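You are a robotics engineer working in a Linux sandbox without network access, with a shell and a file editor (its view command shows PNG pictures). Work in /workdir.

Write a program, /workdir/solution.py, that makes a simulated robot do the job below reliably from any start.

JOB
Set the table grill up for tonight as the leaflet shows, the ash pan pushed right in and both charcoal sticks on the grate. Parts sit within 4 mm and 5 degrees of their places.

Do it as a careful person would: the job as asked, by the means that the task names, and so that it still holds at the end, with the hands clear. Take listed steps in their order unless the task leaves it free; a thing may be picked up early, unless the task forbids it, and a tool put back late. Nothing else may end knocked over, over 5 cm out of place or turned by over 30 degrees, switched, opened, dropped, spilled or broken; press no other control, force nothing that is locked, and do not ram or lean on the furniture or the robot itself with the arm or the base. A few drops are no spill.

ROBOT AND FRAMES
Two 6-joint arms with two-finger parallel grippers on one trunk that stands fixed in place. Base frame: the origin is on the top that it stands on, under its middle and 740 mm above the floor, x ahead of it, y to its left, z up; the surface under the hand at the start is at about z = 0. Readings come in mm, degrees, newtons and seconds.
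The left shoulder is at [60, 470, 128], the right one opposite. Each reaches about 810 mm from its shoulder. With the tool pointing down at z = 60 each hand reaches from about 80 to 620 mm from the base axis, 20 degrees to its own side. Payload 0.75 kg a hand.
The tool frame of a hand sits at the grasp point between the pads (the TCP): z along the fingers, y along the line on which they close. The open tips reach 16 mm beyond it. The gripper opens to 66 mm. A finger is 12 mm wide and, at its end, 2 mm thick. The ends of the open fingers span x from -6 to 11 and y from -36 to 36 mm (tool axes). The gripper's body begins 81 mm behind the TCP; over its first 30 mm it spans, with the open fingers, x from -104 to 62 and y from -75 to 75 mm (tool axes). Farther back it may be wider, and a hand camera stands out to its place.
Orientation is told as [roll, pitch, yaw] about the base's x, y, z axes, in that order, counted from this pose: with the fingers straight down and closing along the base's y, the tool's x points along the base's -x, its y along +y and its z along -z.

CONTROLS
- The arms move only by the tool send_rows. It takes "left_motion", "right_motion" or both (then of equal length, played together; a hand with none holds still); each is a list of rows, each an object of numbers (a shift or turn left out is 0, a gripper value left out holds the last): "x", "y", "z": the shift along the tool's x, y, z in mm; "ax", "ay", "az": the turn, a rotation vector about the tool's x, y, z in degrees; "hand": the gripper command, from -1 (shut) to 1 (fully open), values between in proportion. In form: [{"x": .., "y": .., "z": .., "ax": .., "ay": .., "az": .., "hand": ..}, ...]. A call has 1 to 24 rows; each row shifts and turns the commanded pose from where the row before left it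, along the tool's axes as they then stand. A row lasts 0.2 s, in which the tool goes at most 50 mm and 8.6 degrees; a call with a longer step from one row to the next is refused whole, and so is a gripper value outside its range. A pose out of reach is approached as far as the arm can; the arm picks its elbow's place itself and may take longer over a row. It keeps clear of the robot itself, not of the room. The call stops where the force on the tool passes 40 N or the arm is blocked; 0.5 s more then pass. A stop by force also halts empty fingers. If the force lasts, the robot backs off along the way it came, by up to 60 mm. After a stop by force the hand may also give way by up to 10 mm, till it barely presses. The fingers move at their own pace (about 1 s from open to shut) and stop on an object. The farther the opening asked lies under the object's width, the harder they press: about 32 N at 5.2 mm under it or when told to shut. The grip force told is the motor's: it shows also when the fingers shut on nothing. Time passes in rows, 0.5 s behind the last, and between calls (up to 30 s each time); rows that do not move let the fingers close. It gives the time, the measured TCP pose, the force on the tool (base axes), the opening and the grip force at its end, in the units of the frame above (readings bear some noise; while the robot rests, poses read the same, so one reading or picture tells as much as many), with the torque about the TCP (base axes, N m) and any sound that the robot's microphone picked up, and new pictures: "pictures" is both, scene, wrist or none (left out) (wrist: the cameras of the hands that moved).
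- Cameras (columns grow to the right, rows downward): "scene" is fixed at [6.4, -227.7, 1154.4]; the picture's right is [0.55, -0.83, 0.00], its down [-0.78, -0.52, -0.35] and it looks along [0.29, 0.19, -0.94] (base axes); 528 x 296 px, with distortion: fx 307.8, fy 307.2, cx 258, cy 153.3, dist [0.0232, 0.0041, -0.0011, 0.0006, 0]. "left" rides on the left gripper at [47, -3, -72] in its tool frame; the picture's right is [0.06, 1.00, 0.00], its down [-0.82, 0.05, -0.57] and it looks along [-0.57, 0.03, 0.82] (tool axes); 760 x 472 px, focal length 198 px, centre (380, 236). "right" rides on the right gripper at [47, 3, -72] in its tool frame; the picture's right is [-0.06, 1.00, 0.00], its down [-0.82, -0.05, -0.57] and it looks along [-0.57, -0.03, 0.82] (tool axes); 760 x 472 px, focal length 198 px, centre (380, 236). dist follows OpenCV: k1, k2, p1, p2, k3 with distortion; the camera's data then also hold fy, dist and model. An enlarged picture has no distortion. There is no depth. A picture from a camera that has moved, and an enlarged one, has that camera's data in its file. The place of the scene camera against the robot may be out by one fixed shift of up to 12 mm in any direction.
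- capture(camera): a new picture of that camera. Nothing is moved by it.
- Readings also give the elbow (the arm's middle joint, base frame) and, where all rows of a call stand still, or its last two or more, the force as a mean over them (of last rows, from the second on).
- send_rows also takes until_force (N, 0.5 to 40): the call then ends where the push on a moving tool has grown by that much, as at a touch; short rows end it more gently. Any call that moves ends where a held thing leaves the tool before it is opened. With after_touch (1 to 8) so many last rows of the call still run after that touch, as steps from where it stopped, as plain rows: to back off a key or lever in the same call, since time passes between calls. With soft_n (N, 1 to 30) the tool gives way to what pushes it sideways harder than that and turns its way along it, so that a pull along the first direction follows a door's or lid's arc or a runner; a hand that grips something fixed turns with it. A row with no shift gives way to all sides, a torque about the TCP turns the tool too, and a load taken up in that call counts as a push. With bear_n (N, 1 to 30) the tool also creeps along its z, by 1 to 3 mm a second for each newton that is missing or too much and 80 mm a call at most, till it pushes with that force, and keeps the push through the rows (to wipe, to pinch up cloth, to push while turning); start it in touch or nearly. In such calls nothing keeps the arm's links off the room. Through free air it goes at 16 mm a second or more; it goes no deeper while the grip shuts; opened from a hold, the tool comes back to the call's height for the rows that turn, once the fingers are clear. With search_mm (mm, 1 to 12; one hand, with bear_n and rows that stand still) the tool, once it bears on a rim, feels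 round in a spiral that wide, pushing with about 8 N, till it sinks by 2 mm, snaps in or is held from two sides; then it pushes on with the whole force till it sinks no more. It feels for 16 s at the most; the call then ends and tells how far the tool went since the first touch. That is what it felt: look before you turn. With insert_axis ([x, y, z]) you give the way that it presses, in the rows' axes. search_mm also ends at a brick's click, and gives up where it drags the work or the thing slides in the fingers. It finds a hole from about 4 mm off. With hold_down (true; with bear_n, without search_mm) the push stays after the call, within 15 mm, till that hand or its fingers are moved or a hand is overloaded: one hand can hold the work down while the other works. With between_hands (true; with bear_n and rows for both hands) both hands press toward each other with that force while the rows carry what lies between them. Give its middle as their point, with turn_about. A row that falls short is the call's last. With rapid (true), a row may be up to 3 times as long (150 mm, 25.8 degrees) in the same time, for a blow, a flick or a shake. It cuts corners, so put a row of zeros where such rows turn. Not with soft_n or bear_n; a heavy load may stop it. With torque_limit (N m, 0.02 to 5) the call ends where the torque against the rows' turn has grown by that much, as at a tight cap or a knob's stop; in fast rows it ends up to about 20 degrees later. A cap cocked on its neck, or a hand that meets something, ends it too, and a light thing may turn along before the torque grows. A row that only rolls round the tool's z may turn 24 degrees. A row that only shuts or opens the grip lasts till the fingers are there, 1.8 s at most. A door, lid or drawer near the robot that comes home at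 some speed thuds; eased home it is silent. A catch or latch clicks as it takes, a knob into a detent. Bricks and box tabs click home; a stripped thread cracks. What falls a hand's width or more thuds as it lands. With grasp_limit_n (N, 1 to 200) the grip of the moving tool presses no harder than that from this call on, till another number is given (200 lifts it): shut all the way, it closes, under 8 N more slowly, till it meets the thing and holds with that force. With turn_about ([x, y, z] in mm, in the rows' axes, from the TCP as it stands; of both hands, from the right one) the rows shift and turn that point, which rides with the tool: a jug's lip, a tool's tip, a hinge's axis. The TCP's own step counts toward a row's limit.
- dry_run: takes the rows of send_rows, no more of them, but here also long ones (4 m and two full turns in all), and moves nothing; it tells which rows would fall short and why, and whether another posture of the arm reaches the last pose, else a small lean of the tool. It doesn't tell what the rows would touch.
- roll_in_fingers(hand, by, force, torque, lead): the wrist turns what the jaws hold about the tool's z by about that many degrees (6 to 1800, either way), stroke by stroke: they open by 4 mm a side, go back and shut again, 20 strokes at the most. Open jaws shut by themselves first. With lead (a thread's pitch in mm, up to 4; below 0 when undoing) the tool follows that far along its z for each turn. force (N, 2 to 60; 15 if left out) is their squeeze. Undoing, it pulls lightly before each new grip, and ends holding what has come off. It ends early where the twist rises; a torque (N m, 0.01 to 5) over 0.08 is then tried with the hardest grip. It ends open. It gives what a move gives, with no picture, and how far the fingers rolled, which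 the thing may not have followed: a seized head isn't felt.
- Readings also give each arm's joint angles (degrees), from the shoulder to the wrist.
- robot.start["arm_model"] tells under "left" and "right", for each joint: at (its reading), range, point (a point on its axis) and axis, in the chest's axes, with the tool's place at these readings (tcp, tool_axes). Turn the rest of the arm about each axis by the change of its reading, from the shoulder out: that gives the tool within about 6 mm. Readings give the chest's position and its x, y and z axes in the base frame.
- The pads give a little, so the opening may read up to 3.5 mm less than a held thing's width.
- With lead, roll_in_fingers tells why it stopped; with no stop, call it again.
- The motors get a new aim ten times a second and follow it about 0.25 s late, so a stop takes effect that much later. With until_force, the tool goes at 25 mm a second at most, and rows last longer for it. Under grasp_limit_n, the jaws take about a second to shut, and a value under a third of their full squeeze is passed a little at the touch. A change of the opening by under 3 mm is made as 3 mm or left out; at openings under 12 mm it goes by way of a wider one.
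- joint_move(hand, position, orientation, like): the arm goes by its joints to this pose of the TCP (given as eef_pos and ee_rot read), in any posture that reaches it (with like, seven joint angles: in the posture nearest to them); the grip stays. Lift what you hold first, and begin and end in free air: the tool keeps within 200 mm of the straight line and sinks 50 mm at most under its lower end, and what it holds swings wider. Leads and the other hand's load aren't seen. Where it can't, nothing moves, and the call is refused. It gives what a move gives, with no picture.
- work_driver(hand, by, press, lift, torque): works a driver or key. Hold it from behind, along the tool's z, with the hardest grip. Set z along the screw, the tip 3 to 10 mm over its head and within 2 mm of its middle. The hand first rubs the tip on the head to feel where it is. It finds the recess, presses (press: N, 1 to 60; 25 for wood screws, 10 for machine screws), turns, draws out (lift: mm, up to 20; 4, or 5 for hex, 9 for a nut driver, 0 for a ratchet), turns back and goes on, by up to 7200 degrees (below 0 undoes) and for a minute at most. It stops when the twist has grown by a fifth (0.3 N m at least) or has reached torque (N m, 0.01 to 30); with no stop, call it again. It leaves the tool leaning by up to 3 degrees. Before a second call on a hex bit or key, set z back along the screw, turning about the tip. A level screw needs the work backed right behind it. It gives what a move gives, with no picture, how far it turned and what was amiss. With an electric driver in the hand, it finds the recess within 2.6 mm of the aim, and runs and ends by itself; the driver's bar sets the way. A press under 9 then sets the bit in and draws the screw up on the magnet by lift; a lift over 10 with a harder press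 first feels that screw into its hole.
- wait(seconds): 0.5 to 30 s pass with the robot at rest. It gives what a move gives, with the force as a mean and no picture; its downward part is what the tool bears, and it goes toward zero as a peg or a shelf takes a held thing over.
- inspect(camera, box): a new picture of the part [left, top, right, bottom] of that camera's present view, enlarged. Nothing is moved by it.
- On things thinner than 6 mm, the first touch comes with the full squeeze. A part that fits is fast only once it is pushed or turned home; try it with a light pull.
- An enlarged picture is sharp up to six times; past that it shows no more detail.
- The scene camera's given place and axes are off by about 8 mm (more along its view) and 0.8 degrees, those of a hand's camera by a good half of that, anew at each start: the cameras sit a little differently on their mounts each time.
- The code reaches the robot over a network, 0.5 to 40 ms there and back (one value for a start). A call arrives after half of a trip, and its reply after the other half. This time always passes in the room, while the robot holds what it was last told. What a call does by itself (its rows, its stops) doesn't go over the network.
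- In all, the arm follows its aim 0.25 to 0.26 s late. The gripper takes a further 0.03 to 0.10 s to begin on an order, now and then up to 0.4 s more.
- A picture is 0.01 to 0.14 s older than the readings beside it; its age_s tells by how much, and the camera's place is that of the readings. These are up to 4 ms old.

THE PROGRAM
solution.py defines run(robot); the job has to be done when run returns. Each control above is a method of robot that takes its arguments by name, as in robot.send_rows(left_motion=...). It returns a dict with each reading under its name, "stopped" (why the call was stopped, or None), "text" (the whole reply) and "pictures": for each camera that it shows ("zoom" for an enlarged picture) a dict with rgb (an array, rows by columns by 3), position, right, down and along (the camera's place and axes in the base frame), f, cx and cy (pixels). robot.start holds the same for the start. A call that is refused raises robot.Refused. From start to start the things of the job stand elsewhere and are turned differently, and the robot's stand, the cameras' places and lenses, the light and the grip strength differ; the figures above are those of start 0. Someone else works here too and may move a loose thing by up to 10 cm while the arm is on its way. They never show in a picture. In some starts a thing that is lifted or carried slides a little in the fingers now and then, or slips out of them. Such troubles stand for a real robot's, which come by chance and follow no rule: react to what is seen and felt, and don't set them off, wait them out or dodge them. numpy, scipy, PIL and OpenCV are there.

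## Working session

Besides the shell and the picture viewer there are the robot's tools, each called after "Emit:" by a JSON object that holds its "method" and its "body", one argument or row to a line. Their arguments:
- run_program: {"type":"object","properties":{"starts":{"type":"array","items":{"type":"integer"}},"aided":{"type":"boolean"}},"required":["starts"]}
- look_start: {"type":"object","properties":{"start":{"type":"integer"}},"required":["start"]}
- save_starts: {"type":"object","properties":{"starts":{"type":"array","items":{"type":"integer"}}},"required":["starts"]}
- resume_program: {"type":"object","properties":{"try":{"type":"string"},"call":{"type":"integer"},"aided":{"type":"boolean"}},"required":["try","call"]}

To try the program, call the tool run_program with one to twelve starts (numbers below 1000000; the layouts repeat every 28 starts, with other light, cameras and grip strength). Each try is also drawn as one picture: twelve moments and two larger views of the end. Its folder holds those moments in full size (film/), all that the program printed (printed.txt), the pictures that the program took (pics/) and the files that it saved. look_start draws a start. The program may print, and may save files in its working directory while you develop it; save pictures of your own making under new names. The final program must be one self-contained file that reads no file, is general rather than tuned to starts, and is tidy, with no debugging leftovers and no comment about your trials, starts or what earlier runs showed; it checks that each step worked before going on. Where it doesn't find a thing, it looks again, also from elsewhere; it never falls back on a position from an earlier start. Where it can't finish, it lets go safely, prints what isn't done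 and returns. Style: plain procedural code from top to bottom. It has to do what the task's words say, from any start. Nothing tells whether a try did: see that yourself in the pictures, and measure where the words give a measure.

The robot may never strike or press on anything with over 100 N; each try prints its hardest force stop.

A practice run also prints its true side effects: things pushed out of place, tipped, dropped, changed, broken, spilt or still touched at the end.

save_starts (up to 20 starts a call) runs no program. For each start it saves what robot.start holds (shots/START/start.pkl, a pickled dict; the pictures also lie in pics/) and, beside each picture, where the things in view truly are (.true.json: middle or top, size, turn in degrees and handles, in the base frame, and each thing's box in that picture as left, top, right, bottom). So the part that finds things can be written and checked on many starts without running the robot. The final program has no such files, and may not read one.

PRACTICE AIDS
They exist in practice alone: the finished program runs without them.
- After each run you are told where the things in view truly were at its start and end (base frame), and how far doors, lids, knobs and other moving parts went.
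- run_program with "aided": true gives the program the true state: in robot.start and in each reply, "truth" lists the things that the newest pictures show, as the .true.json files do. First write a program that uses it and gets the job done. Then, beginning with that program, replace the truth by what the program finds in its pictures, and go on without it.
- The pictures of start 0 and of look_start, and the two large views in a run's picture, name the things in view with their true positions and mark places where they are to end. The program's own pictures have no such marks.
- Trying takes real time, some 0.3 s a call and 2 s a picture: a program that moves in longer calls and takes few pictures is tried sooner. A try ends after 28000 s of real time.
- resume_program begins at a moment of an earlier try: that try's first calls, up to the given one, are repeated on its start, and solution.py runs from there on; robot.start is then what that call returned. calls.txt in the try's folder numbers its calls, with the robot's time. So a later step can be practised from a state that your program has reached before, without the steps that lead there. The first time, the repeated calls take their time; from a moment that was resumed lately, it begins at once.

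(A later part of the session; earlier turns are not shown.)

```bash
cd /workdir; cat src/30_vision.py src/50_motion.py src/60_look.py
```

```text
# ---------------------------------------------------------------- fitting models to pictures

def new_view(picture, camera, screens=()):
    """A picture with its camera's pose and the (planes, pose) pairs that hide things from it."""
    return {"image": cv2.GaussianBlur(picture["rgb"].astype(np.float32), (0, 0), 0.8), "f": picture["f"],
            "centre": np.array([picture["cx"], picture["cy"]]) - 0.5, "camera": camera, "screens": list(screens), "kept": {}}


def project(view, points):
    """Pixels of points that are given in the camera's frame."""
    return points[..., :2] / np.maximum(points[..., 2:], 1.0) * view["f"] + view["centre"]


def sample(image, pixels):
    pixels = pixels.astype(np.float32)
    return cv2.remap(image, pixels[..., 0], pixels[..., 1], cv2.INTER_LINEAR, borderMode=cv2.BORDER_REPLICATE)


def in_frame(view, points, border=3):
    size = np.array(view["image"].shape[1::-1])
    pixels = project(view, points)
    return (points[..., 2] > 10) & (pixels > border).all(-1) & (pixels < size - 1 - border).all(-1)


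def in_sight(view, thing, T, points, candidates):
    """Which of the candidate points of a thing at T are in the picture, with nothing before them."""
    seen = candidates & in_frame(view, apply(inv(view["camera"]) @ T, points))
    for planes, place in [(thing["sight"], T)] + view["screens"]:
        if seen.any():
            seen[seen] = ~hidden(planes, apply(inv(place) @ T, points[seen]), apply(inv(place), view["camera"][:3, 3]))
    return seen


def facing_edges(view, thing, T):
    edges = thing["edges"]
    to_eye = apply(inv(T), view["camera"][:3, 3]) - edges[:, :3]
    first, second = (to_eye * edges[:, 6:9]).sum(1) > 0, (to_eye * edges[:, 9:12]).sum(1) > 0
    return np.where(edges[:, 12] > 0, first != second, first | second)


def visible_edges(view, thing, T):
    return thing["edges"][in_sight(view, thing, T, thing["edges"][:, :3], facing_edges(view, thing, T))]


def edge_lines(view, T, edges):
    """Pixel and normal of each edge sample, and how a step of T moves it along that normal."""
    camera = view["camera"]
    points = apply(inv(camera) @ T, edges[:, :3])
    pixels = project(view, points)
    tangent = unit(project(view, apply(inv(camera) @ T, edges[:, :3] + 0.1 * edges[:, 3:6])) - pixels)
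    normal = np.c_[-tangent[:, 1], tangent[:, 0]]
    slope = np.c_[normal, -(normal * points[:, :2]).sum(1) / points[:, 2]] * view["f"] / points[:, 2:] @ camera[:3, :3].T
    return pixels, normal, np.c_[slope, np.radians(np.cross(edges[:, :3] @ T[:3, :3].T, slope))]


def nearest_edges(view, pixels, normal, reach):
    """Offset along each normal to the likeliest line in the picture, and that line's weight."""
    steps = np.arange(-np.ceil(reach) - 1, np.ceil(reach) + 1.1, 0.5)
    across = pixels[:, None] + steps[:, None] * normal[:, None]
    along = np.c_[-normal[:, 1], normal[:, 0]][:, None]
    profile = sum(sample(view["image"], across + k * along) for k in (-1.5, 0, 1.5)) / 3
    change = np.linalg.norm(profile[:, 2:] - profile[:, :-2], axis=2)
    before, here, after, steps = change[:, :-2], change[:, 1:-1], change[:, 2:], steps[2:-2]
    merit = ((here >= before) & (here > after) & (here > 3.5)) * np.sqrt(np.minimum(here, 40)) * np.exp(-0.5 * (steps / (0.6 * reach)) ** 2)
    best = np.arange(len(pixels)), merit.argmax(1)
    a, b, c = before[best], here[best], after[best]
    offset = steps[best[1]] + 0.5 * np.clip(0.5 * (a - c) / np.minimum(a - 2 * b + c, -1e-6), -0.5, 0.5)
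    return offset, np.where(merit[best] > 0, np.minimum(b / 14, 1), 0)


def refine(thing, views, T, prior, covariance, reaches=(5, 4, 3, 2, 2)):
    """Pulls the model's edges onto the pictures' lines. Gives the pose, its covariance, the number of visible
    edge samples, the share of them that found a line ("match"), and that share at the thing's worst end."""
    stiffness = np.linalg.inv(covariance)
    for n, reach in enumerate(reaches):
        if n % 2 == 0:
            shown = [(view, edges) for view in views for edges in [visible_edges(view, thing, T)] if len(edges)]
        if not shown:
            return {"pose": T, "covariance": covariance, "match": 0.0, "worst": 0.0, "count": 0}
        found = []
        for view, edges in shown:
            pixels, normal, slope = edge_lines(view, T, edges)
            found.append(np.c_[slope, np.transpose(nearest_edges(view, pixels, normal, reach))])
        found = np.vstack(found)
        slope, offset, weight = found[:, :6], found[:, 6], found[:, 7]
        step = np.zeros(6)
        for k in range(6):
            robust = 0.5 * weight / (1 + ((offset - slope @ step) / max(0.7, 0.6 * reach * 0.7 ** k)) ** 2) ** 2
            information = slope.T @ (slope * robust[:, None]) + stiffness
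            step = np.linalg.solve(information, slope.T @ (robust * offset) + stiffness @ step_between(T, prior))
        T = nudge(T, step)
    hits = np.minimum(2 * weight, 1) * np.exp(-0.5 * (offset - slope @ step) ** 2)
    low, high = thing["edges"][:, :2].min(0), thing["edges"][:, :2].max(0)
    where = (np.vstack([edges[:, :2] for _, edges in shown]) - low) / (high - low)
    worst = min([hits[end].mean() for end in np.hstack([where < 0.15, where > 0.85]).T if end.sum() >= 12], default=hits.mean())
    return {"pose": T, "covariance": np.linalg.inv(information), "match": hits.mean(), "worst": worst, "count": len(hits)}


def line_distances(view):
    """For eight directions, each pixel's distance from the nearest line that runs that way, in sixths of a pixel."""
    if "distances" not in view["kept"]:
        dx, dy = cv2.Sobel(view["image"], -1, 1, 0) / 8, cv2.Sobel(view["image"], -1, 0, 1) / 8
        xx, xy, yy = (cv2.GaussianBlur((a * b).sum(2), (0, 0), 0.7) for a, b in ((dx, dx), (dx, dy), (dy, dy)))
        angle, strength = 0.5 * np.arctan2(2 * xy, xx - yy), np.sqrt(np.hypot(2 * xy, xx - yy))
        lines = cv2.Canny((40 * strength * np.cos(angle)).astype(np.int16), (40 * strength * np.sin(angle)).astype(np.int16),
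                          40 * 4, 40 * 7, L2gradient=True) > 0
        view["kept"]["distances"] = np.array([cv2.convertScaleAbs(cv2.distanceTransform(
            (~(lines & (np.cos(2 * angle - k * np.pi / 4) > 0.75))).astype(np.uint8), cv2.DIST_L2, 3).clip(0, 40), alpha=6) for k in range(8)])
    return view["kept"]["distances"]


def overlap(view, rotations, positions, edges, blur):
    """For many poses at once, how well each edge sample lies on a line of its own direction."""
    to_camera = inv(view["camera"])
    rotations = (to_camera[:3, :3] @ rotations).transpose(0, 2, 1).astype(np.float32)
    points = edges[:, :3].astype(np.float32) @ rotations + apply(to_camera, positions)[:, None].astype(np.float32)
    ways = edges[:, 3:6].astype(np.float32) @ rotations
    tangent = ways[..., :2] * points[..., 2:] - points[..., :2] * ways[..., 2:]
    way = np.round(np.arctan2(tangent[..., 0], -tangent[..., 1]) * 8 / np.pi).astype(int) % 8
    inside = in_frame(view, points)
    pixels = np.round(project(view, points) * inside[..., None]).astype(int)
    return np.where(inside, np.exp(-0.5 * (line_distances(view)[way, pixels[..., 1], pixels[..., 0]] / (6 * blur)) ** 2), 0.3)


def locate(thing, views, prior, covariance):
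    """Finds a thing whose pose is only roughly known: tries many poses, then refines the best ones."""
    fits = [refine(thing, views, prior, prior, covariance)]
    shown = [(view, edges[RNG.permutation(len(edges))[:160 // len(views)]])
             for view in views for edges in [visible_edges(view, thing, prior)] if len(edges) > 5]
    if not shown:
        return fits[0]
    root = np.linalg.cholesky(covariance)
    draws, scatter = RNG.normal(size=(1500, 6)) * 1.3, 0.4
    for blur in (7, 5, 3.5, 2.5):
        steps = draws @ root.T
        rotations = Rotation.from_rotvec(steps[:, 3:], degrees=True).as_matrix() @ prior[:3, :3]
        merit = np.hstack([overlap(view, rotations, prior[:3, 3] + steps[:, :3], edges, blur) for view, edges in shown]).mean(1)
        best = draws[np.argsort(0.002 * (draws ** 2).sum(1) - merit)[:50]]
        draws = np.vstack([best, np.repeat(best, 16, 0) + scatter * RNG.normal(size=(800, 6))])
        scatter *= 0.6
    tried = []
    for draw in best:
        if len(tried) < 3 and all(np.linalg.norm(draw - other) > 0.8 for other in tried):
            tried.append(draw)
            fits.append(refine(thing, views, nudge(prior, root @ draw), prior, covariance))
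    return max(fits, key=lambda fit: fit["match"] * min(1, fit["count"] / 30)
               - 0.002 * np.sum(np.linalg.solve(root, step_between(prior, fit["pose"])) ** 2))


def fingertip_model(width):
    """The outlines of the open fingers' ends, as their own camera sees them."""
    lines = (((8.13, 2.41, 15.43), (17.43, 22.89, -31.23), 0.04, 0.7, 24), ((6.76, -0.13, 16.08), (-2.95, -0.24, 15.64), 0.2, 0.8, 10),
             ((-1.93, -0.1, 14.93), (-25.69, 6.58, -49.48), 0.04, 0.9, 28))
    rows = []
    for side in (-1, 1):
        for a, b, first, last, count in lines:
            a, b = ((np.array(p) + (0, width / 2, 0)) * (1, side, 1) for p in (a, b))
            rows += [np.r_[a + t * (b - a), unit(b - a), 0, 0, -1, 0, 0, -1, 0, DARK] for t in np.linspace(first, last, count)]
    return {"edges": np.array(rows), "sight": stack([box((0, 1), (0, 1), (900, 901))])}


def fit_mount(hand, views):
    """Where a hand's camera truly sits in the tool frame, from where its pictures show the open fingers' tips."""
    nominal = camera_mount(hand)
    fit = locate(fingertip_model(views[0]["widths"][hand]), [dict(view, camera=nominal, screens=[]) for view in views],
                 np.eye(4), spread(np.eye(4), 4.5, 0.3, nominal))
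    return inv(fit["pose"]) @ nominal


def blind_spot(view, T):
    """What even a good fit in a view leaves in doubt of a thing at T: most of all, its distance."""
    ray = np.r_[unit(T[:3, 3] - view["camera"][:3, 3]), 0, 0, 0]
    return 16 * np.outer(ray, ray) + spread(T, 0.2, 0.1)


def hand_screens(tool, width):
    """What a hand hides from its own camera."""
    return [(PALM_SIGHT, tool)] + [(FINGERS[side]["sight"], tool @ shift(y=side * width / 2)) for side in (-1, 1)]
# ---------------------------------------------------------------- moving

def read_tool(reply, hand):
    return pose(reply[hand + "_eef_pos"], Rotation.from_euler("xyz", reply[hand + "_ee_rot"], degrees=True).as_matrix()) @ DOWN


def note(reply):
    """Takes over a reply's readings; the pose and the joint angles make up for each other's rounding."""
    for hand, arm in ARMS.items():
        joints = np.delete(reply[hand + "_joint angles"], 2)
        J = jacobian(hand, joints)
        arm["read"] = joints + np.linalg.solve(J.T @ J + np.eye(6), J.T @ step_between(tool_at(hand, joints), read_tool(reply, hand)))
        arm["q"] = arm["read"] + arm["offsets"]
        arm["width"], arm["force"] = reply[hand + "_gripper_width"], np.array(reply[hand + "_ft_force"])
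        if arm["holds"]:
            WHERE[arm["holds"]] = tool_of(hand) @ inv(arm["grasp"])
    return reply


def wake(robot):
    ROBOT["link"] = robot
    for notes in (WHERE, MOUNTED, FAILED, MISSED):
        notes.clear()
    for hand in HANDS:
        ARMS[hand] = {"offsets": np.zeros(6), "mount": camera_mount(hand), "holds": None, "grasp": None,
                      "learnt": np.zeros((3, 6)), "command": read_tool(robot.start, hand), "sure": False, "plan": None, "exit": None,
                      "lens": new_view(robot.start["pictures"][hand], None)}
    note(robot.start)


def take_command(hand):
    """Makes the commanded pose known, by commanding the posture that the arm is in."""
    arm = ARMS[hand]
    q = arm["read"] + lead(hand, arm["read"], np.zeros(6, int))
    T = tool_at(hand, q)
    angles = Rotation.from_matrix((T @ DOWN)[:3, :3]).as_euler("xyz", degrees=True)
    with contextlib.suppress(ROBOT["link"].Refused):
        reply = note(ROBOT["link"].joint_move(hand=hand, position=T[:3, 3].tolist(), orientation=angles.tolist(), like=np.insert(q, 2, 0).tolist()))
        arm["command"], arm["sure"] = T, not reply["stopped"]


def lead(hand, q, way):
    """How far the command must lead each joint, against its load and, in the way it goes, its friction."""
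    arm, frames = ARMS[hand], joint_frames(hand, q)
    elbow, wrist = ((frames[k][:3, 3] - shoulder(hand)) @ frames[0][:3, 0] / 1000 for k in (2, 3))
    load = -(1 + heaviness(arm["holds"])) * np.array([0, 0.94 * elbow + 2.06 * wrist, 1.55 * (wrist - elbow), 0, 0, 0])
    friction = np.array([0.16, 0.17, 0.33, 0.14, 0.18, 0.2]) + np.array([0, 0.56, 0.22, 0, 0, 0]) * np.abs(load)
    return load + way * friction + arm["learnt"][way, range(6)]


def send(hand, aims, width=None, **options):
    """Commands the tool through the poses `aims`, a row each unless a step is too long for one."""
    arm, rows = ARMS[hand], []
    for aim in aims:
        whole, start = step_between(arm["command"], aim), arm["command"]
        count = int(max(np.linalg.norm(whole[:3]) / 48, np.linalg.norm(whole[3:]) / 8.3)) + 1
        for k in range(count):
            following = nudge(start, whole * (k + 1) / count)
            rows.append(dict(zip(("x", "y", "z", "ax", "ay", "az"), step_between(np.eye(4), inv(arm["command"]) @ following).tolist())))
            arm["command"] = following
    if width is not None:
        rows[0]["hand"] = float(np.clip(width / 33 - 1, -1, 1))
    for first in range(0, len(rows), 24):
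        reply = note(ROBOT["link"].send_rows(**{hand + "_motion": rows[first:first + 24]}, **options))
        if reply["stopped"]:
            arm["command"] = read_tool(reply, hand)
            for each in ARMS.values():
                each["sure"] = False
            raise Trouble(f"the {hand} arm was {reply['stopped'].split(';')[0]}")
    return reply


def drive(hand, path, width=None, free=True):
    """Goes through the postures of a path. In free air, what the joints fall short by is learnt."""
    arm = ARMS[hand]
    wanted, learnt, aims = [arm["read"]] + [q - arm["offsets"] for q in path], arm["learnt"], []
    learnt *= np.exp(-np.abs(wanted[-1] - wanted[0]) / 40)
    for k, q in enumerate(wanted[1:], 1):
        change = q - wanted[max(k - 3, 0)]
        way = (np.sign(change) * (np.abs(change) > (0.05, 0.08, 0.08, 0.06, 0.06, 0.08))).astype(int)
        aims.append(tool_at(hand, q + lead(hand, q, way)))
    send(hand, aims, width)
    drove(hand, wanted, way, free)  #dev
    if free:
        learnt[way, range(6)] += (0.3 if len(path) > 1 else 0.5) * np.clip(wanted[-1] - arm["read"], -0.4, 0.4) * (way != 0)
        learnt[0] = (learnt[1] + learnt[-1]) / 2
        np.clip(learnt, -0.7, 0.7, out=learnt)


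def travel(hand, goal, width=None):
    """Takes the arm to a posture by a free way."""
    arm = ARMS[hand]
    if not arm["sure"]:
        take_command(hand)
    corners = [arm["q"]] + route(hand, arm["q"], goal, max(arm["width"], width or 0), around(hand), load_of(hand))
    drive(hand, [q for a, b in zip(corners, corners[1:]) for q in joint_path(a, b)], width)
    arm["sure"] &= bool(np.abs(arm["q"] - goal).max() < 1.2)


def glide(hand, T, step=12.0, width=None, free=True):
    """Takes the tool to T in a straight line, `step` mm a row."""
    path = line_path(hand, tool_of(hand), T, step)
    if path is None:
        raise Trouble(f"out of the {hand} arm's reach")
    drive(hand, path, width, free)


def ease(hand, T, stretch=14.0, free=True):
    """Takes the tool slowly to T in short stretches; False as soon as something holds it back."""
    start = tool_of(hand)
    whole = step_between(start, T)
    count = int(np.linalg.norm(whole[:3]) / stretch) + 1
    for k in range(count):
        aim = nudge(start, whole * (k + 1) / count)
        for _ in range(3):
            glide(hand, aim, 4, free=free)
            log("ease", step_between(tool_of(hand), aim), ARMS[hand]["force"])  #dev
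            if step_between(tool_of(hand), aim)[:3] @ unit(whole[:3]) < 5:
                break
        else:
            return False
    return True


def misfit(thing, A, B):
    """How far a thing's points at A lie from those at B at most: across, and in height."""
    moves = np.abs(apply(A, thing["points"]) - apply(B, thing["points"]))
    return np.array([np.hypot(moves[:, 0], moves[:, 1]).max(), moves[:, 2].max()])


def settle(hand, T, limit, height=2.5):
    """Corrects the tool's pose in free air till its load, or else its fingers, are within limits of where T has them."""
    thing, grasp = load_of(hand) or (FINGERS[1], np.eye(4))
    for _ in range(4):
        if np.all(misfit(thing, tool_of(hand) @ inv(grasp), T @ inv(grasp)) < (limit, height)):
            break
        glide(hand, T)


def set_jaws(hand, width, **options):
    send(hand, [ARMS[hand]["command"]], width, **options)


# ---------------------------------------------------------------- looking

def aim_view(view):
    """Sets a view's camera pose and screens from the readings at which it was taken."""
    hand = view["hand"]
    q = {h: view["read"][h] + ARMS[h]["offsets"] for h in HANDS}
    tool, other = tool_at(hand, q[hand]), OTHER[hand]
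    shells = fixtures() + link_shells(hand, q[hand])[:1] + link_shells(other, q[other]) + hand_shells(tool_at(other, q[other]), view["widths"][other])
    view["camera"] = tool @ ARMS[hand]["mount"]
    view["screens"] = hand_screens(tool, view["widths"][hand]) + [(s["planes"], T) for s, T in shells]
    return view


def framing(view, places):
    """The part [left, top, right, bottom] of a view that shows some things at their places."""
    pixels = project(view, np.vstack([apply(inv(view["camera"]) @ T, model_of(name)["points"]) for name, T in places.items()]))
    size = np.array(view["image"].shape[1::-1])
    part = size * np.clip(1.15 * (np.ptp(pixels, axis=0) / size).max(), 0.2, 1)
    corner = np.clip((pixels.min(0) + pixels.max(0) - part) / 2, 0, size - part)
    return np.r_[corner, corner + part].round().astype(int)


def look(hand, names=()):
    """A picture from a hand's camera; with the names of things, enlarged to the part that shows them."""
    if names:
        send(hand, [ARMS[hand]["command"]])
        part = framing(dict(ARMS[hand]["lens"], camera=camera_of(hand)), {name: WHERE[name] for name in names})
        picture = ROBOT["link"].inspect(camera=hand, box=part.tolist())["pictures"]["zoom"]
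    else:
        picture = send(hand, [ARMS[hand]["command"]], pictures="wrist")["pictures"][hand]
    return aim_view(dict(new_view(picture, None), hand=hand, read={h: ARMS[h]["read"] for h in HANDS}, widths={h: ARMS[h]["width"] for h in HANDS}))


def screened(views, name):
    """The views, knowing which other things may hide the named one."""
    return [dict(view, screens=view["screens"] + [(model_of(other)["planes"], T) for other, T in WHERE.items() if other != name]) for view in views]


def viewpoints(hand, target, distance, lowest):
    """Random postures from which the camera looks down at a point, each with its slant and its extra distance."""
    for way, slant, roll, farther in RNG.uniform((-180, 0, -180, 0), (180, 65, 180, 1), (1200, 4)):
        sight = ARMS[hand]["mount"][:3, 3] + distance * (1 + 1.2 * farther ** 3) * unit(np.array([-0.22, 0, 1]))
        T = pose(target) @ turn(2, way) @ turn(1, slant) @ turn(2, roll) @ DOWN @ pose(-sight)
        q = posture(hand, T)
        if q is not None and T[2, 3] > lowest and 25 < q[2] < 160 and q[4] < 118:
            yield q, slant, farther ** 3


def viewpoint(hand, target, distance, lowest, unlike=()):
    """A free posture from which the camera looks steeply down at a point; with `unlike`, one far from those postures."""
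    def cost(option):
        q, slant, farther = option
        novelty = min([np.linalg.norm((q - other) * (1, 1, 1, 1.5, 1, 0.4)) for other in unlike], default=0)
        return slant + 150 * farther + 0.06 * np.abs(q - ARMS[hand]["q"]).sum() - novelty

    for q, _, _ in sorted(viewpoints(hand, target, distance, lowest), key=cost):
        if room_for(hand, q, 66, around(hand), None, 30) > 28:
            return q
    raise Unreachable(f"no place for the {hand} camera to look from")


def insight(view, name, T):
    """How much a view tells of how a part at T stands to the body, as the inverse of a covariance."""
    def doubt(name, T):
        slope = edge_lines(view, T, visible_edges(screened([view], name)[0], model_of(name), T))[2]
        return np.linalg.inv(0.05 * slope.T @ slope + 0.001 * np.eye(6))

    J = lever(WHERE["body"], T)
    return np.linalg.inv(doubt(name, T) + J @ doubt("body", WHERE["body"]) @ J.T + blind_spot(view, T))


def vantage(hand, scenes, known):
    """A free posture from which an enlarged picture adds most to what is `known` of how some parts stand to the body.
    Each scene has the other arm's posture and the parts' poses at a moment that is to be watched."""
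    other, B = OTHER[hand], WHERE["body"]
    busy = [shell for q, _ in scenes for shell in link_shells(other, q) + hand_shells(tool_at(other, q), 66)]
    target = np.mean([apply(B, (0, 0, 90))] + [T[:3, 3] for T in scenes[0][1].values()], 0)
    free = (q for q, _, _ in viewpoints(hand, target, 320, 170) if room_for(hand, q, 66, around(hand) + busy, None, 50) > 48)

    def cost(q):
        total = 0.0005 * np.abs(q - ARMS[hand]["q"]).sum()
        for working, parts in scenes:
            view = aim_view(dict(ARMS[hand]["lens"], hand=hand, widths={hand: 66, other: ARMS[other]["width"]},
                                 read={hand: q - ARMS[hand]["offsets"], other: working - ARMS[other]["offsets"]}))
            left, top, right, _ = framing(view, dict(parts, body=B))
            gain = view["image"].shape[1] / (right - left)
            view.update(f=view["f"] * gain, centre=(view["centre"] - (left, top)) * gain)
            total += sum(np.sqrt(np.diag(np.linalg.inv(known[name] + insight(view, name, T))) @ (1, 1, 0.5, 1, 1, 4)) for name, T in parts.items())
        return total

    best = min(itertools.islice(free, 60), key=cost, default=None)
    if best is None:
        raise Unreachable(f"no place for the {hand} camera to watch from")
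    log("vantage", hand, best, round(cost(best), 2), apply(inv(B) @ tool_at(hand, best), ARMS[hand]["mount"][:3, 3]).round())  #dev
    return best


def parking(hand):
    return posture(hand, shift(250, 500 * SIDE[hand], 330) @ DOWN)


def park(hand):
    if np.abs(ARMS[hand]["q"] - parking(hand)).max() > 8:
        travel(hand, parking(hand))


def calibrate(sightings):
    """Finds each joint's fixed error, and each camera's small one, from (view, name, fit) of things on the table."""
    names = sorted({name for _, name, _ in sightings})
    mounts = {hand: ARMS[hand]["fitted mount"] for hand in HANDS}
    expected = np.array([1.5, 0.8, 0.8, 3, 2, 3, 0.8, 0.8, 1.5, 0.3, 0.3, 0.3])
    floor = np.diag([0.6, 0.6, 0.6, 0.15, 0.15, 0.15]) ** 2
    seen = [(view, names.index(name), inv(view["camera"]) @ fit["pose"], np.linalg.inv(np.linalg.cholesky(4 * fit["covariance"] + floor)))
            for view, name, fit in sightings]

    def unpack(x):
        errors = dict(zip(HANDS, x[:24].reshape(2, 12) * expected))
        return ({hand: (errors[hand][:6], mounts[hand] @ nudge(np.eye(4), errors[hand][6:])) for hand in HANDS},
                [flat(nudge(WHERE[name], (dx, dy, 0, 0, 0, dyaw))) for name, (dx, dy, dyaw) in zip(names, x[24:].reshape(-1, 3))])

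    def misses(x, scale):
        arms, places = unpack(x)
        cameras = {id(view): tool_at(hand, view["read"][hand] + arms[hand][0]) @ arms[hand][1]
                   for view in {id(s[0]): s[0] for s in seen}.values() for hand in [view["hand"]]}
        found = np.array([weight @ step_between(cameras[id(view)] @ relative, places[k]) for view, k, relative, weight in seen])
        size = (found ** 2).sum(1, keepdims=True) / scale ** 2 + 1e-9
        return np.r_[(found * np.sqrt(np.log1p(size) / size)).ravel(), x[:24]]

    x = np.zeros(24 + 3 * len(names))
    for scale in (15, 3):
        x = least_squares(misses, x, args=(scale,), max_nfev=12, ftol=1e-3).x
    arms, places = unpack(x)
    for hand in HANDS:
        ARMS[hand]["offsets"], ARMS[hand]["mount"] = arms[hand]
        ARMS[hand]["q"] = ARMS[hand]["read"] + ARMS[hand]["offsets"]
    WHERE.update(zip(names, places))
```

```bash
cd /workdir; cat src/75_plan.py src/20_arm.py; cat dev/harness.py dev/resume.py
```

```text
# ---------------------------------------------------------------- planning how to move a part

PAD = shift(2, 0, 10)   # the middle of the pads' working ends, in the tool frame


def new_grip(at, tips, closing, tilts, lean, jaws, cost=0, roll=0):
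    """A way to hold a thing: where the pads go, how low their tips reach, the direction in which they close, how the
    tool may tilt about that direction and lean across it, the openings for coming, holding and leaving, and how far
    the gripped faces are rolled from upright."""
    return dict(zip(("open", "shut", "free"), jaws), at=at, tips=tips, closing=closing, tilts=tilts, lean=lean, cost=cost, roll=roll)


GRIPS = {
    "pan": [new_grip((0, -66), 8, 90, range(-60, 1, 10), 10, (34, 14, 26))]
    + [new_grip((x, 0), 7, 90, (-30, -15, 0, 15, 30), 0, (24, 2, 16), 2) for x in (-49, 49)],
    "grate": [new_grip((0, 0), 18, 90, range(-40, 41, 10), 20, (30, 8, 22))],
    "stick": [new_grip((0, 0), 11, 90, range(-40, 41, 10), 0, (opening, 35, 44), cost) for opening, cost in ((50, 0), (44, 2))]
    + [new_grip((2 * side, 0), 13, 90, (-20, 0, 20), 0, (41, 30.5, 39), 4, 30 * side) for side in (-1, 1)],
    "rail": [new_grip((0, 0), 2, 0, range(-45, 46, 15), 30, (26, 14, 20))],
    "guard": [new_grip((0, 28.6), 36, 0, range(-45, 46, 15), 30, (30, 3, 16))],
    "tipped guard": [new_grip((x, 0), 30, 90, (-60, -45, -30), 0, (20, 3, 14)) for x in (-122, 122)],
    "rack": [new_grip((0, -6), 10, 90, range(-30, 31, 10), 0, (32, 27, 30.2))],
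}
SEATS = {   # where each kind of part belongs, in the body's frame
    "pan": [shift(0, -29.5, SLOT_FLOOR)], "grate": [shift(z=LEDGE)], "stick": [shift(x, 0, LEDGE + 8) for x in (-56, 56)],
    "rail": [shift(0, y, NOTCH_FLOOR) for y in (37, -37)], "guard": [shift(0, 43.4, RIM)], "rack": [shift(z=119)],
}
WAYS_IN = {   # the shifts from its seat through which a part is brought in
    "pan": [(0, -142, 3.5), (0, -124, 3.5), (0, -70, 3.5), (0, -12, 2.5)], "grate": [(0, 0, 90), (0, 0, 72), (0, 0, 8)],
    "stick": [(0, 0, 78), (0, 0, 12)], "rail": [(0, 0, 32), (0, 0, 12)], "guard": [(0, 0, 46), (0, 0, 26), (0, 0, 14)],
    "rack": [(0, 0, 45), (0, 0, 17)],
}
WAY_DOWN = np.array([shift(z=z) for z in (55, 8, 0)])
HAND_OVER = 3.0   # what it costs to set a part down and take it again


def grasp_pose(grip, tilt, flip, lean=0):
    """The tool's pose in the frame of the thing that it takes. Leaning, it keeps its lower finger off the table."""
    t, a = np.radians([abs(tilt), abs(lean)])
    dip = (6 * np.cos(t) + 5 * np.sin(t)) * np.cos(a)
    back = max(0, 0.5 + (grip["open"] / 2 + 2) * np.sin(a) - grip["tips"]) / np.cos(a)
    return (shift(*grip["at"], grip["tips"] + dip) @ turn(2, grip["closing"]) @ turn(0, lean + grip["roll"]) @ shift(z=back)
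            @ turn(1, tilt) @ turn(2, flip) @ DOWN @ inv(PAD))


@functools.cache
def grasps_of(kind, most_lean):
    """Each grasp has the tool's pose on the resting part ("taking") and once the jaws have squared the part ("held")."""
    return [dict(grip, hand=hand, cost=grip["cost"] + (tilt / 35) ** 2 + (lean / 10) ** 2,
                 taking=grasp_pose(grip, tilt, flip, lean), held=grasp_pose(grip, tilt, flip))
            for hand in HANDS for grip in GRIPS[kind] for tilt in grip["tilts"] for flip in (0, 180)
            for lean in range(-30, 31, 5) if abs(lean) <= min(most_lean, grip["lean"])]


def twins(kind, T):
    """The poses in which a part looks and fits the same."""
    return [T @ turn(2, angle) for angle in range(0, 360, TURNS.get(kind, 360))]


def usual_seat(name):
    return SEATS[kind_of(name)][name.endswith("2")]


def built_up_to(name, B):
    """The body at B, with the parts of the leaflet's earlier steps in their seats."""
    earlier = [other for other in PARTS[:PARTS.index(name)] if kind_of(other) != kind_of(name)]
    return {"body": B, **{other: B @ usual_seat(other) for other in earlier}}


def free_seats(kind):
    taken = [WHERE[name] for name in MOUNTED if kind_of(name) == kind]
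    return [seat for seat in SEATS[kind] if all(apart(WHERE["body"] @ seat, T)[0] > 20 for T in taken)]


def ways_in(kind, seats):
    """The poses, in the body's frame, through which a part may get to one of the seats."""
    return np.array([[shift(*step) @ twin for step in WAYS_IN[kind]] + [twin] for seat in seats for twin in twins(kind, seat)])


def way_to_grasp(T, back=60):
    """The tool's poses on its way to a grasp at T: it comes from above and along its fingers, in their plane."""
    away = unit((0, 0, 1) - T[..., 2:3, 1] * T[..., :3, 1] - T[..., :3, 2])
    way = np.repeat(T[..., None, :, :], 3, -3)
    way[..., :3, 3] += np.array([back, back / 2, 0])[:, None] * away[..., None, :]
    return way


def hand_clear(tools, width, others, fingers, palm):
    return all(clearance(shells[:1], others, palm) >= palm and clearance(shells[1:], others, fingers) >= fingers
               and height_of(shells[:1]) > palm for T in tools[::-1] for shells in [hand_shells(T, width)])


def finger_room(name):
    """How far the fingers keep from everything while they put a part in."""
    return 5 if name == "pan" else 0.5


def arm_clear(hand, tools, others):
    for q, reached, T in zip(*postures(hand, tools), tools):
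        shells, links = hand_shells(T, 66), link_shells(hand, q)
        if not reached or clearance(links[1:], others, 12) < 12 or clearance(shells, links[:1], 8) < 8 or wall_gap(shells + links) < 0:
            return False
    return True


def can_pick(name, grasp, T, layout):
    others, tools = obstacles(layout, [name]), way_to_grasp(T @ grasp["taking"])
    parts, lifted = [(model_of(other), layout[other]) for other in PARTS if other in layout and other != name], shift(z=30) @ T
    return (hand_clear(tools, grasp["open"], others, 2.5, 8) and arm_clear(grasp["hand"], tools, others)
            and (name == "pan" or clearance([(model_of(name), lifted)], parts, 0) > -3))


def can_put(name, grasp, way, layout, touching):
    """Whether a held part can go along a way, coming near only the things in `touching`, and the hand can leave it there."""
    others, tools = obstacles(layout, [name]), np.vstack([way @ grasp["held"], way_to_grasp(way[-1] @ grasp["held"], 30)[:2]])
    part = [(model_of(name), T) for T in way]
    return (hand_clear(tools, grasp["free"], others, finger_room(name), 9) and arm_clear(grasp["hand"], tools, others)
            and clearance(part, obstacles(layout, [name] + touching), 6) >= 6 and wall_gap(part) > 15)


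def tipped(name):
    return name == "guard" and tilt_of(WHERE[name]) > 60


def failures(hand, tool):
    """How often a grasp like this one has not worked."""
    return sum(hand == other and max(apart(tool, T)) < 15 for other, T in FAILED)


def pick_options(name, T, most_lean):
    """The grasps within reach for a part at T, the cheapest first."""
    options = [dict(grasp, cost=grasp["cost"] + strain(grasp["hand"], way_to_grasp(tool), name) + 5 * failures(grasp["hand"], tool))
               for grasp in grasps_of("tipped guard" if tipped(name) else kind_of(name), most_lean) for tool in [T @ grasp["taking"]]]
    return sorted((grasp for grasp in options if np.isfinite(grasp["cost"])), key=lambda grasp: grasp["cost"])


def direct_move(name):
    """The best grasp, with its way, that takes a part to a free seat in one go; or None."""
    ways = WHERE["body"] @ ways_in(kind_of(name), free_seats(kind_of(name)))
    plans = [dict(grasp, cost=grasp["cost"] + extra, way=way) for grasp in pick_options(name, WHERE[name], 10) if not tipped(name)
             for way, extra in zip(ways, strain(grasp["hand"], ways @ grasp["held"], name)) if np.isfinite(extra)]
    return next((plan for plan in sorted(plans, key=lambda plan: plan["cost"])
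                 if can_pick(name, plan, WHERE[name], WHERE) and can_put(name, plan, plan["way"], WHERE, ["body"] + MOUNTED)), None)


def ways_to_pick(name, layout):
    """The grasps by which a part can be taken from where it lies, each in its least leaning form."""
    found = []
    for grasp in pick_options(name, layout[name], 30):
        known = any(grasp["hand"] == other["hand"] and np.allclose(grasp["held"], other["held"]) for other in found)
        if not known and can_pick(name, grasp, layout[name], layout):
            found.append(grasp)
    return found


def move_aside(name, firsts, body, keep_out):
    """One of the grasps `firsts`, with a way that sets the part down on a free spot, if possible one from which it can
    go to its seat once the body stands at `body`; or None."""
    if not firsts:
        return None
    kind, thing, grill = kind_of(name), model_of(name), built_up_to(name, body)
    ways = body @ ways_in(kind, free_seats(kind))
    seconds = [grasp for grasp in grasps_of(kind, 0) if any(can_put(name, grasp, way, dict(grill, leaflet=WHERE["leaflet"]), list(grill))
                                                            for way in ways[np.isfinite(strain(grasp["hand"], ways @ grasp["held"], name))])]
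    spots = np.array([on_table(*row) for row in RNG.uniform((40, -600, -180), (600, min(WHERE["leaflet"][1, 3] + 150, 500), 180), (9000, 3))])
    spots = spots[is_free(thing, spots, obstacles(WHERE, [name]) + keep_out, 18)]
    there = np.array([grasp["cost"] + strain(grasp["hand"], spots[:, None] @ (WAY_DOWN @ grasp["held"]), name) for grasp in firsts])
    onward = np.array([grasp["cost"] + strain(grasp["hand"], way_to_grasp(spots @ grasp["held"]), name) for grasp in seconds]
                      + [12 + np.linalg.norm(spots[:, :2, 3] - body[:2, 3], axis=1) / 50])
    costs = there.min(0) + onward.min(0) + np.linalg.norm(spots[:, :2, 3] - WHERE[name][:2, 3], axis=1) / 400
    for k in np.argsort(costs)[:np.isfinite(costs).sum()]:
        way = spots[k] @ WAY_DOWN
        if wall_gap([(thing, spots[k])]) > 50 and (onward[:, k].min() >= 12 or any(
                can_pick(name, grasp, spots[k], {**WHERE, **grill}) for grasp, cost in zip(seconds, onward[:, k]) if cost < 12)):
            for n in np.argsort(there[:, k])[:np.isfinite(there[:, k]).sum()]:
                if can_put(name, firsts[n], way, WHERE, []):
                    return dict(firsts[n], way=way)
    return None


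def is_free(thing, spots, others, margin):
    """On which of many spots a thing keeps a margin from all others, as seen from above."""
    low, cell = np.array([-400, -1000]), 4
    plan = np.full((500, 350), 255, np.uint8)
    for other, T in others:
        points = apply(T, other["points"])
        cv2.fillConvexPoly(plan, cv2.convexHull(((points[points[:, 2] < 200, :2] - low) / cell).astype(np.int32)), 0)
    room = cv2.distanceTransform(plan, cv2.DIST_L2, 3) * cell
    outline = np.unique(np.round(thing["points"][:, :2] / 10), axis=0) * 10
    cells = ((outline @ spots[:, :2, :2].transpose(0, 2, 1) + spots[:, None, :2, 3] - low) / cell).astype(int)
    return room[cells[..., 1], cells[..., 0]].min(1) > margin


# ---------------------------------------------------------------- the arms' geometry

HANDS = ("left", "right")
SIDE = {"left": 1, "right": -1}
OTHER = {"left": "right", "right": "left"}
DOWN = pose(rotation=np.diag([-1.0, 1.0, -1.0]))
LOWEST = np.array([-110, -85, 19, -130, 12, -170])
HIGHEST = np.array([140, 67, 168, 130, 123, 170])
UPPER_ARM, ELBOW_OFFSET, FOREARM, HAND_LENGTH = 300.0, 59.55, 300.0, 199.8
HEAVINESS = {"pan": 0.05, "grate": 0.45, "stick": 0.08, "rail": 0.12, "guard": 0.15, "rack": 0.12}   # what a load adds to the arm's sag


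def kind_of(name):
    return name.split()[0]


def heaviness(name):
    return HEAVINESS[kind_of(name)] if name else 0.0


def lowest_with(load):
    """The joints' lower limits under a load: on a nearly straight arm, its friction would read as a force that stops it."""
    return LOWEST + (0, 0, 30 * heaviness(load), 0, 0, 0)


def shoulder(hand):
    return np.array([60.0, 470.0 * SIDE[hand], 128.0])


def joint_frames(hand, q):
    """The frames behind the six joints, and the tool's."""
    s = -SIDE[hand]
    links = [pose(shoulder(hand)) @ turn(2, s * q[0]), turn(1, q[1]), shift(ELBOW_OFFSET, 0, UPPER_ARM) @ turn(1, q[2]),
             shift(z=FOREARM) @ turn(2, s * q[3]), turn(1, q[4]), turn(2, s * q[5]), shift(z=HAND_LENGTH)]
    return list(itertools.accumulate(links, np.matmul))


def tool_at(hand, q):
    return joint_frames(hand, q)[-1]


def jacobian(hand, q):
    """The step of the tool for one degree of each joint."""
    frames, s = joint_frames(hand, q), -SIDE[hand]
    axes = np.array([F[:3, 1] if k in (1, 2, 4) else s * F[:3, 2] for k, F in enumerate(frames[:6])])
    return np.c_[np.radians(np.cross(axes, [frames[6][:3, 3] - F[:3, 3] for F in frames[:6]])), axes].T


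def postures(hand, T):
    """The joint angles for an array of tool poses, and which of them are within reach."""
    s = -SIDE[hand]
    x, y, z = np.moveaxis(T[..., :3, 3] - HAND_LENGTH * T[..., :3, 2] - shoulder(hand), -1, 0)
    upper, offset = np.hypot(UPPER_ARM, ELBOW_OFFSET), np.arctan2(ELBOW_OFFSET, UPPER_ARM)
    bend = np.arccos(np.clip((x * x + y * y + z * z - upper ** 2 - FOREARM ** 2) / (2 * upper * FOREARM), -1, 1))
    waist, elbow = np.arctan2(y, x), bend + offset
    lift = np.arctan2(np.hypot(x, y), z) - offset - np.arctan2(FOREARM * np.sin(bend), upper + FOREARM * np.cos(bend))
    cw, sw, cp, sp = (f(a)[..., None] for a in (waist, lift + elbow) for f in (np.cos, np.sin))
    outward, across = cw * T[..., 0, :3] + sw * T[..., 1, :3], cw * T[..., 1, :3] - sw * T[..., 0, :3]
    under, along = cp * outward - sp * T[..., 2, :3], sp * outward + cp * T[..., 2, :3]
    q = np.degrees(np.stack([s * waist, lift, elbow, s * np.arctan2(across[..., 2], under[..., 2]),
                             np.arccos(np.clip(along[..., 2], -1, 1)), s * np.arctan2(along[..., 1], -along[..., 0])], -1))
    return q, ((q >= LOWEST) & (q <= HIGHEST)).all(-1)


def posture(hand, T):
    """The joint angles that put the tool at T, or None if it is out of reach."""
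    q, reached = postures(hand, T)
    return q if reached else None


def strain(hand, ways, load=None):
    """How near the joints come to their limits along each way of tool poses; infinite if too near."""
    q = postures(hand, ways)[0]
    slack = (np.minimum(q - lowest_with(load), HIGHEST - q) / (10, 8, 6, 10, 3, 10)).min((-1, -2))
    smooth = np.abs(q - q[..., :1, :]).max((-1, -2)) < 120
    return np.where((slack > 1) & smooth, 3 / np.maximum(slack, 1) ** 2, np.inf)


def camera_mount(hand):
    """The nominal pose of a hand's camera in its tool frame."""
    s = SIDE[hand]
    right, down = unit(np.array([0.0597 * s, 0.9982, 0])), np.array([-0.817, 0.0487 * s, -0.5745])
    along = unit(np.cross(right, down))
    return pose((47.5, -2.85 * s, -71.6), np.c_[right, np.cross(along, right), along])




import pickle, time as _time
np.set_printoptions(precision=1, suppress=True, linewidth=200)
_LOG = {"n": 0, "calls": 0, "t": 0, "file": None, "seen": {}}
def _packed(view):
    if "id" not in view["kept"]:
        _LOG["n"] += 1; view["kept"]["id"] = _LOG["n"]
    return view["kept"]["id"]
def _dump(f, rec):
    with open(f, "ab") as f: pickle.dump(rec, f)
def log(*a):
    if _LOG["file"] is None: _LOG["file"] = open("log.txt", "w")
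    if len(a) > 2 and isinstance(a[2], dict) and "match" in a[2]:
        tag, name, fit, T, view = a
        _dump("fits.pkl", dict(tag=tag, name=name, fit=fit, prior=T, id=_packed(view), where=dict(WHERE), hand=view["hand"], width=view["widths"][view["hand"]], holds=ARMS[view["hand"]]["holds"],
                               tool=tool_at(view["hand"], view["read"][view["hand"]] + ARMS[view["hand"]]["offsets"]), camera=view["camera"], mounted=list(MOUNTED)))
        a = (tag, name, "#%d" % _packed(view), "%.2f/%.2f/%d" % (fit["match"], fit["worst"], fit["count"]), step_between(np.eye(4), inv(T) @ fit["pose"]))
    print("%d t%.0f" % (_LOG["calls"], _LOG["t"]), *a, file=_LOG["file"], flush=True)
def drove(hand, wanted, way, free):
    arm = ARMS[hand]; q = wanted[-1]
    _dump("drives.pkl", dict(hand=hand, q=q, read=arm["read"], way=way, lead=lead(hand, q, way), holds=arm["holds"], grasp=arm["grasp"], free=free, start=wanted[0], rows=len(wanted) - 1, call=_LOG["calls"], force=arm["force"]))
_note, _look, _run = note, look, run
def note(reply):
    _LOG["calls"] += 1; _LOG["t"] = reply.get("time", 0); _LOG["truth"] = reply.get("truth")
    if reply.get("stopped"): log("STOP", reply["stopped"], reply["text"][:300].replace("\n", " | "))
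    return _note(reply)
_new_view = new_view
def new_view(picture, camera, screens=()):
    view = _new_view(picture, camera, screens)
    view["kept"]["png"] = cv2.imencode(".jpg", picture["rgb"], [cv2.IMWRITE_JPEG_QUALITY, 97])[1]
    return view
def look(hand, names=()):
    if _LOG["t"] > 1900: raise SystemExit("dev time cap")
    view = _look(hand, names)
    _dump("views.pkl", dict(id=_packed(view), wall=_time.time(), time=_LOG["t"], rgb=view["kept"].pop("png"), f=view["f"], centre=view["centre"], hand=hand, read=view["read"], width=view["widths"][hand], widths=view["widths"], camera=view["camera"],
                            truth=_LOG.get("truth"), call=_LOG["calls"], where=dict(WHERE), mounted=list(MOUNTED), arms={h: {k: a.get(k) for k in ("offsets", "mount", "holds", "grasp")} for h, a in ARMS.items()}))
    return view
def run(robot):
    t0 = _time.process_time()
    try: _run(robot)
    finally:
        import resource; log("cpu", _time.process_time() - t0, resource.getrusage(0).ru_maxrss // 1000)
        _dump("end.pkl", (robot.start.get("truth"), robot.capture(camera="scene").get("truth")))


def resume_state(robot, run_name, view_id, plan=None):
    import glob
    f = open(glob.glob(f'/workdir/runs/*{run_name}*/views.pkl')[0], 'rb')
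    while True:
        r = pickle.load(f)
        if r['id'] == view_id: break
    ROBOT["link"] = robot
    WHERE.update(r['where']); MOUNTED[:] = r['mounted']
    for h in HANDS:
        ARMS[h] = dict(r['arms'][h], learnt=np.zeros((3, 6)), command=read_tool(robot.start, h), sure=False, plan=plan, exit=None,
                       lens=new_view(dict(rgb=np.zeros((472, 760, 3)), f=198.2, cx=380, cy=236), None))
        ARMS[h]["fitted mount"] = ARMS[h]["mount"]
    note(robot.start)
```

```bash
cd /workdir; cat dev/y9.py; cat dev/dv.py | head -60; ls runs | tail -30; grep -n "sits" -B3 runs/027_start178/log.txt | tail -40
```

```text
from y3 import *
V=views_of('027_start178')
for ids in ((120,121),(120,121,122,123),(124,),(124,125,126)):
    restore(V[ids[-1]]); views=[]
    for i in ids:
        v=view_of(V[i]); views.append(anchored(v) if i!=120 else v)
    T=WHERE['body']@SEATS['rack'][0]
    for sp in ((2.5,1.3),(6,4),(10,5),(14,7)):
        t0=time.time(); fs=[locate(MODELS['rack'],screened(views,'rack'),T,spread(T,(sp[0],sp[0],sp[0]/2),(sp[1],sp[1],sp[1]/2))) for _ in range(8)]
        print(ids,sp,np.array([100*f['match'] for f in fs]).round(),err(V[122],'rack',inv(WHERE['body'])@max(fs,key=lambda f:f['match'])['pose']),'%.2fs'%((time.time()-t0)/8))
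from sol import *
import pickle,json,time,sys
np.set_printoptions(precision=2,suppress=True,linewidth=170)
def unpack(p):
    if p is None: return None
    p=dict(p); p['rgb']=cv2.imdecode(p['rgb'],1); return p
def read_pose(r,h): return pose(r[h+'_eef_pos'],Rotation.from_euler('xyz',r[h+'_ee_rot'],degrees=True).as_matrix())@DOWN
def draw(view,items,sc=1,im=None):
    if im is None: im=cv2.resize(np.clip(view['image'],0,255).astype('u1')[:,:,::-1],None,fx=sc,fy=sc,interpolation=cv2.INTER_CUBIC)
    for it in items:
        th,T=it[:2]; col=it[2] if len(it)>2 else (0,255,0)
        e=visible_edges(view,th,T)
        for u in (project(view,apply(inv(view['camera'])@T,e[:,:3]))+.5)*sc: cv2.rectangle(im,(int(u[0]),int(u[1])),(int(u[0])+(sc>1),int(u[1])+1),col,-1)
    return im
def tile(ims,cols,out='/tmp/m.png',sc=1):
    ims=[cv2.resize(i,None,fx=sc,fy=sc,interpolation=cv2.INTER_AREA) for i in ims] if sc!=1 else ims
    h=max(i.shape[0] for i in ims);w=max(i.shape[1] for i in ims); M=np.zeros(((len(ims)+cols-1)//cols*h,cols*w,3),np.uint8)
    for k,i in enumerate(ims): M[k//cols*h:][:i.shape[0],k%cols*w:][:,:i.shape[1]]=i
    cv2.imwrite(out,M)
KIND={'table grill body':'body','ash pan':'pan','fire grate':'grate','charcoal stick':'stick','steel rail':'rail','wind guard':'guard','grill rack':'rack','leaflet':'leaflet'}
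def true_pose(t):
    T=on_table(*t['centre'][:2],t['yaw'])
    return T@shift(y=34) if t['name']=='grill rack' else T
def load_survey(run):
    truth,V=pickle.load(open(f'/workdir/runs/{run}/survey.pkl','rb'))
    WHERE.clear()
    for h in HANDS: ARMS[h]=dict(offsets=np.zeros(6),mount=camera_mount(h),holds=None,read=V[0]['read'][h],width=66)
    views=[]
    for v in V:
        w=new_view(unpack(v['picture']),None); w.update(hand=v['hand'],read=v['read'],width=v['width'],tag=v.get('tag')); views.append(w)
    for h in HANDS: ARMS[h]['mount']=ARMS[h]['fitted mount']=fit_mount(h,[v for v in views if v['hand']==h][:4])
    for v in views: aim_view(v)
    T={}
    for t in truth:
        k=KIND[t['name']]; P=true_pose(t)
        if any(kind_of(n)==k and apart(P,Q)[0]<8 for n,Q in T.items()): continue
        T[k if k not in('stick','rail') else k+' %d'%(1+sum(kind_of(n)==k for n in T))]=P
    return T,views
def calibrated(run):
    T,views=load_survey(run); _,W,A=pickle.load(open('/workdir/dev/sv1.pkl','rb'))[run]
    WHERE.update(W); ARMS.update(A)
    for v in views: aim_view(v)
    return T,views
def layout_of(start):
    import glob
    T={}
    for st in (start%28,start%28+28):
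      for p in sorted(glob.glob(f'/workdir/shots/{st}/**/*.true.json',recursive=True)):
        d=json.load(open(p)); d=d if isinstance(d,list) else d.get('things',d.get('truth'))
        for t in d:
            if t['name'] not in KIND: continue
            k=KIND[t['name']]; P=true_pose(t)
            if any(kind_of(n)==k and apart(P,Q)[0]<8 for n,Q in T.items()): continue
            T[k if k not in('stick','rail') else k+' %d'%(1+sum(kind_of(n)==k for n in T))]=P
    if 'leaflet' not in T: T['leaflet']=on_table(680,T['body'][1,3]+400,-90)
    return T
def recs(run,f):
    import glob
    f=open(glob.glob(f'/workdir/runs/*{run}*/{f}.pkl')[-1],'rb')
    while True:
025_start126
025_start129
025_start131
025_start135
025_start138
025_start143
025_start148
026_start118
026_start135
026_start138
026_start140
026_start142
026_start143
026_start148
026_start157
026_start162
026_start164
027_start169
027_start172
027_start173
027_start175
027_start177
027_start178
027_start179
027_start180
027_start181
027_start182
028_start178
029_start178
030_start178
256-350 t655 observe rail 2 #94 0.92/0.91/293 [ 0.5  0.1 -0.  -2.1  0.1 -0.1]
257:350 t655 sits rail 2 [ 0.5  0.1  0.  -2.1  0.1  0.1] [1.  0.4]
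--
296-397 t730 observe body #108 0.93/0.88/162 [ 1.2  1.   0.3  0.2  0.2 -0.2]
297-398 t731 anchor body #109 0.92/0.86/369 [-0.1 -0.4  0.6  0.  -0.2  0.1]
298-398 t731 observe guard #108 0.91/0.87/603 [-0.6 -0.  -0.4  0.7  0.   0.1]
299:398 t731 sits guard [ 0.6  0.   0.4 -0.7 -0.  -0.1] [1.2 0.8]
--
331-437 t793 observe body #120 0.93/0.89/122 [-0.4  0.3  0.5  0.1  0.  -0.1]
332-438 t794 anchor body #121 0.81/0.72/534 [-0.2  0.5 -0.8 -0.3  0.1 -0.1]
333-438 t794 observe rack #120 0.50/0.43/971 [ 0.4  0.2 -0.3  0.5 -0.1  0. ]
334:438 t794 sits rack [-0.4 -0.2  0.3 -0.5  0.1 -0. ] [0.5 1.4]
335-440 t802 vantage left [115.3 -11.1 100.4 -45.4  99.2  87.6] 0.68 [ -18. -337.  315.]
336-442 t808 anchor body #122 0.83/0.82/462 [-0.3 -0.4  0.2  0.  -0.1  0.1]
337-442 t808 observe rack #120 0.47/0.31/1603 [ 0.5  0.1 -0.1  0.5 -0.3 -0.1]
338:442 t808 sits rack [-0.5 -0.1  0.1 -0.5  0.3  0.1] [0.7 1.3]
339-442 t808 vantage left [ 84.  -10.5  92.4 -26.9  85.4  87.7] 0.58 [   6. -210.  346.]
340-444 t813 anchor body #123 0.88/0.88/353 [-0.1 -0.2 -0.2 -0.2 -0.1 -0. ]
341-444 t813 observe rack #120 0.48/0.28/2235 [ 0.4 -0.1  0.   0.3 -0.1 -0.1]
342:444 t813 sits rack [-0.4  0.1 -0.  -0.3  0.1  0.1] [0.6 0.6]
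343-444 t813 vantage left [ 51.1  -6.   58.7   5.7 112.1  25.3] 12.38 [-122. -147.  486.]
344-446 t820 anchor body #124 0.85/0.84/364 [-1.5  0.2  0.6  0.1  0.3  0.1]
345-446 t820 observe pan #124 0.78/0.60/141 [ 2.1 -0.3  0.5  0.   0.4  0.4]
346:446 t820 sits pan [-2.1  0.3 -0.5 -0.  -0.4 -0.4] [2.8 1. ]
347-446 t820 observe rail 1 #124 0.91/0.84/62 [ 1.3  0.4 -0.4  0.   0.2  0.2]
348:446 t820 sits rail 1 [ 1.3  0.4  0.4  0.   0.2 -0.2] [1.6 0.8]
349-446 t820 observe rail 2 #124 0.86/0.74/62 [-0.  -0.8 -0.6  0.1  0.  -0. ]
350:446 t820 sits rail 2 [-0.  -0.8  0.6  0.1  0.   0. ] [0.9 0.7]
351-446 t820 observe guard #124 0.93/0.83/354 [-0.6  0.2 -0.7  0.6 -0.2  0. ]
352:446 t820 sits guard [ 0.6 -0.2  0.7 -0.6  0.2 -0. ] [1.  1.5]
353-446 t820 observe rack #124 0.46/0.07/571 [ 2.3 -8.6 -1.4 -0.4 -1.2 -0.3]
354:446 t820 sits rack [-2.3  8.6  1.4  0.4  1.2  0.3] [9.4 3.9]
355-446 t820 vantage left [116.3 -10.7 127.2 -61.   83.8 120.5] 0.93 [ -27. -306.  194.]
356-448 t827 anchor body #125 0.73/0.72/439 [ 0.3  0.4  1.5  0.3 -0.2 -0. ]
357-448 t827 observe rack #124 0.47/0.18/1136 [ 0.   0.4 -0.6 -0.4 -0.   0. ]
358:448 t827 sits rack [-0.  -0.4  0.6  0.4  0.  -0. ] [0.5 1. ]
359-448 t827 vantage left [111.  -28.3 130.4 -54.7  76.2 109.7] 0.7 [ -68. -292.  243.]
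360-450 t832 anchor body #126 0.81/0.80/386 [ 0.2  1.   1.6  0.5 -0.2 -0.1]
361-450 t832 observe rack #124 0.47/0.17/1728 [ 0.1  0.2 -0.1  0.   0.2  0. ]
362:450 t832 sits rack [-0.1 -0.2  0.1 -0.  -0.2 -0. ] [0.3 0.6]
```

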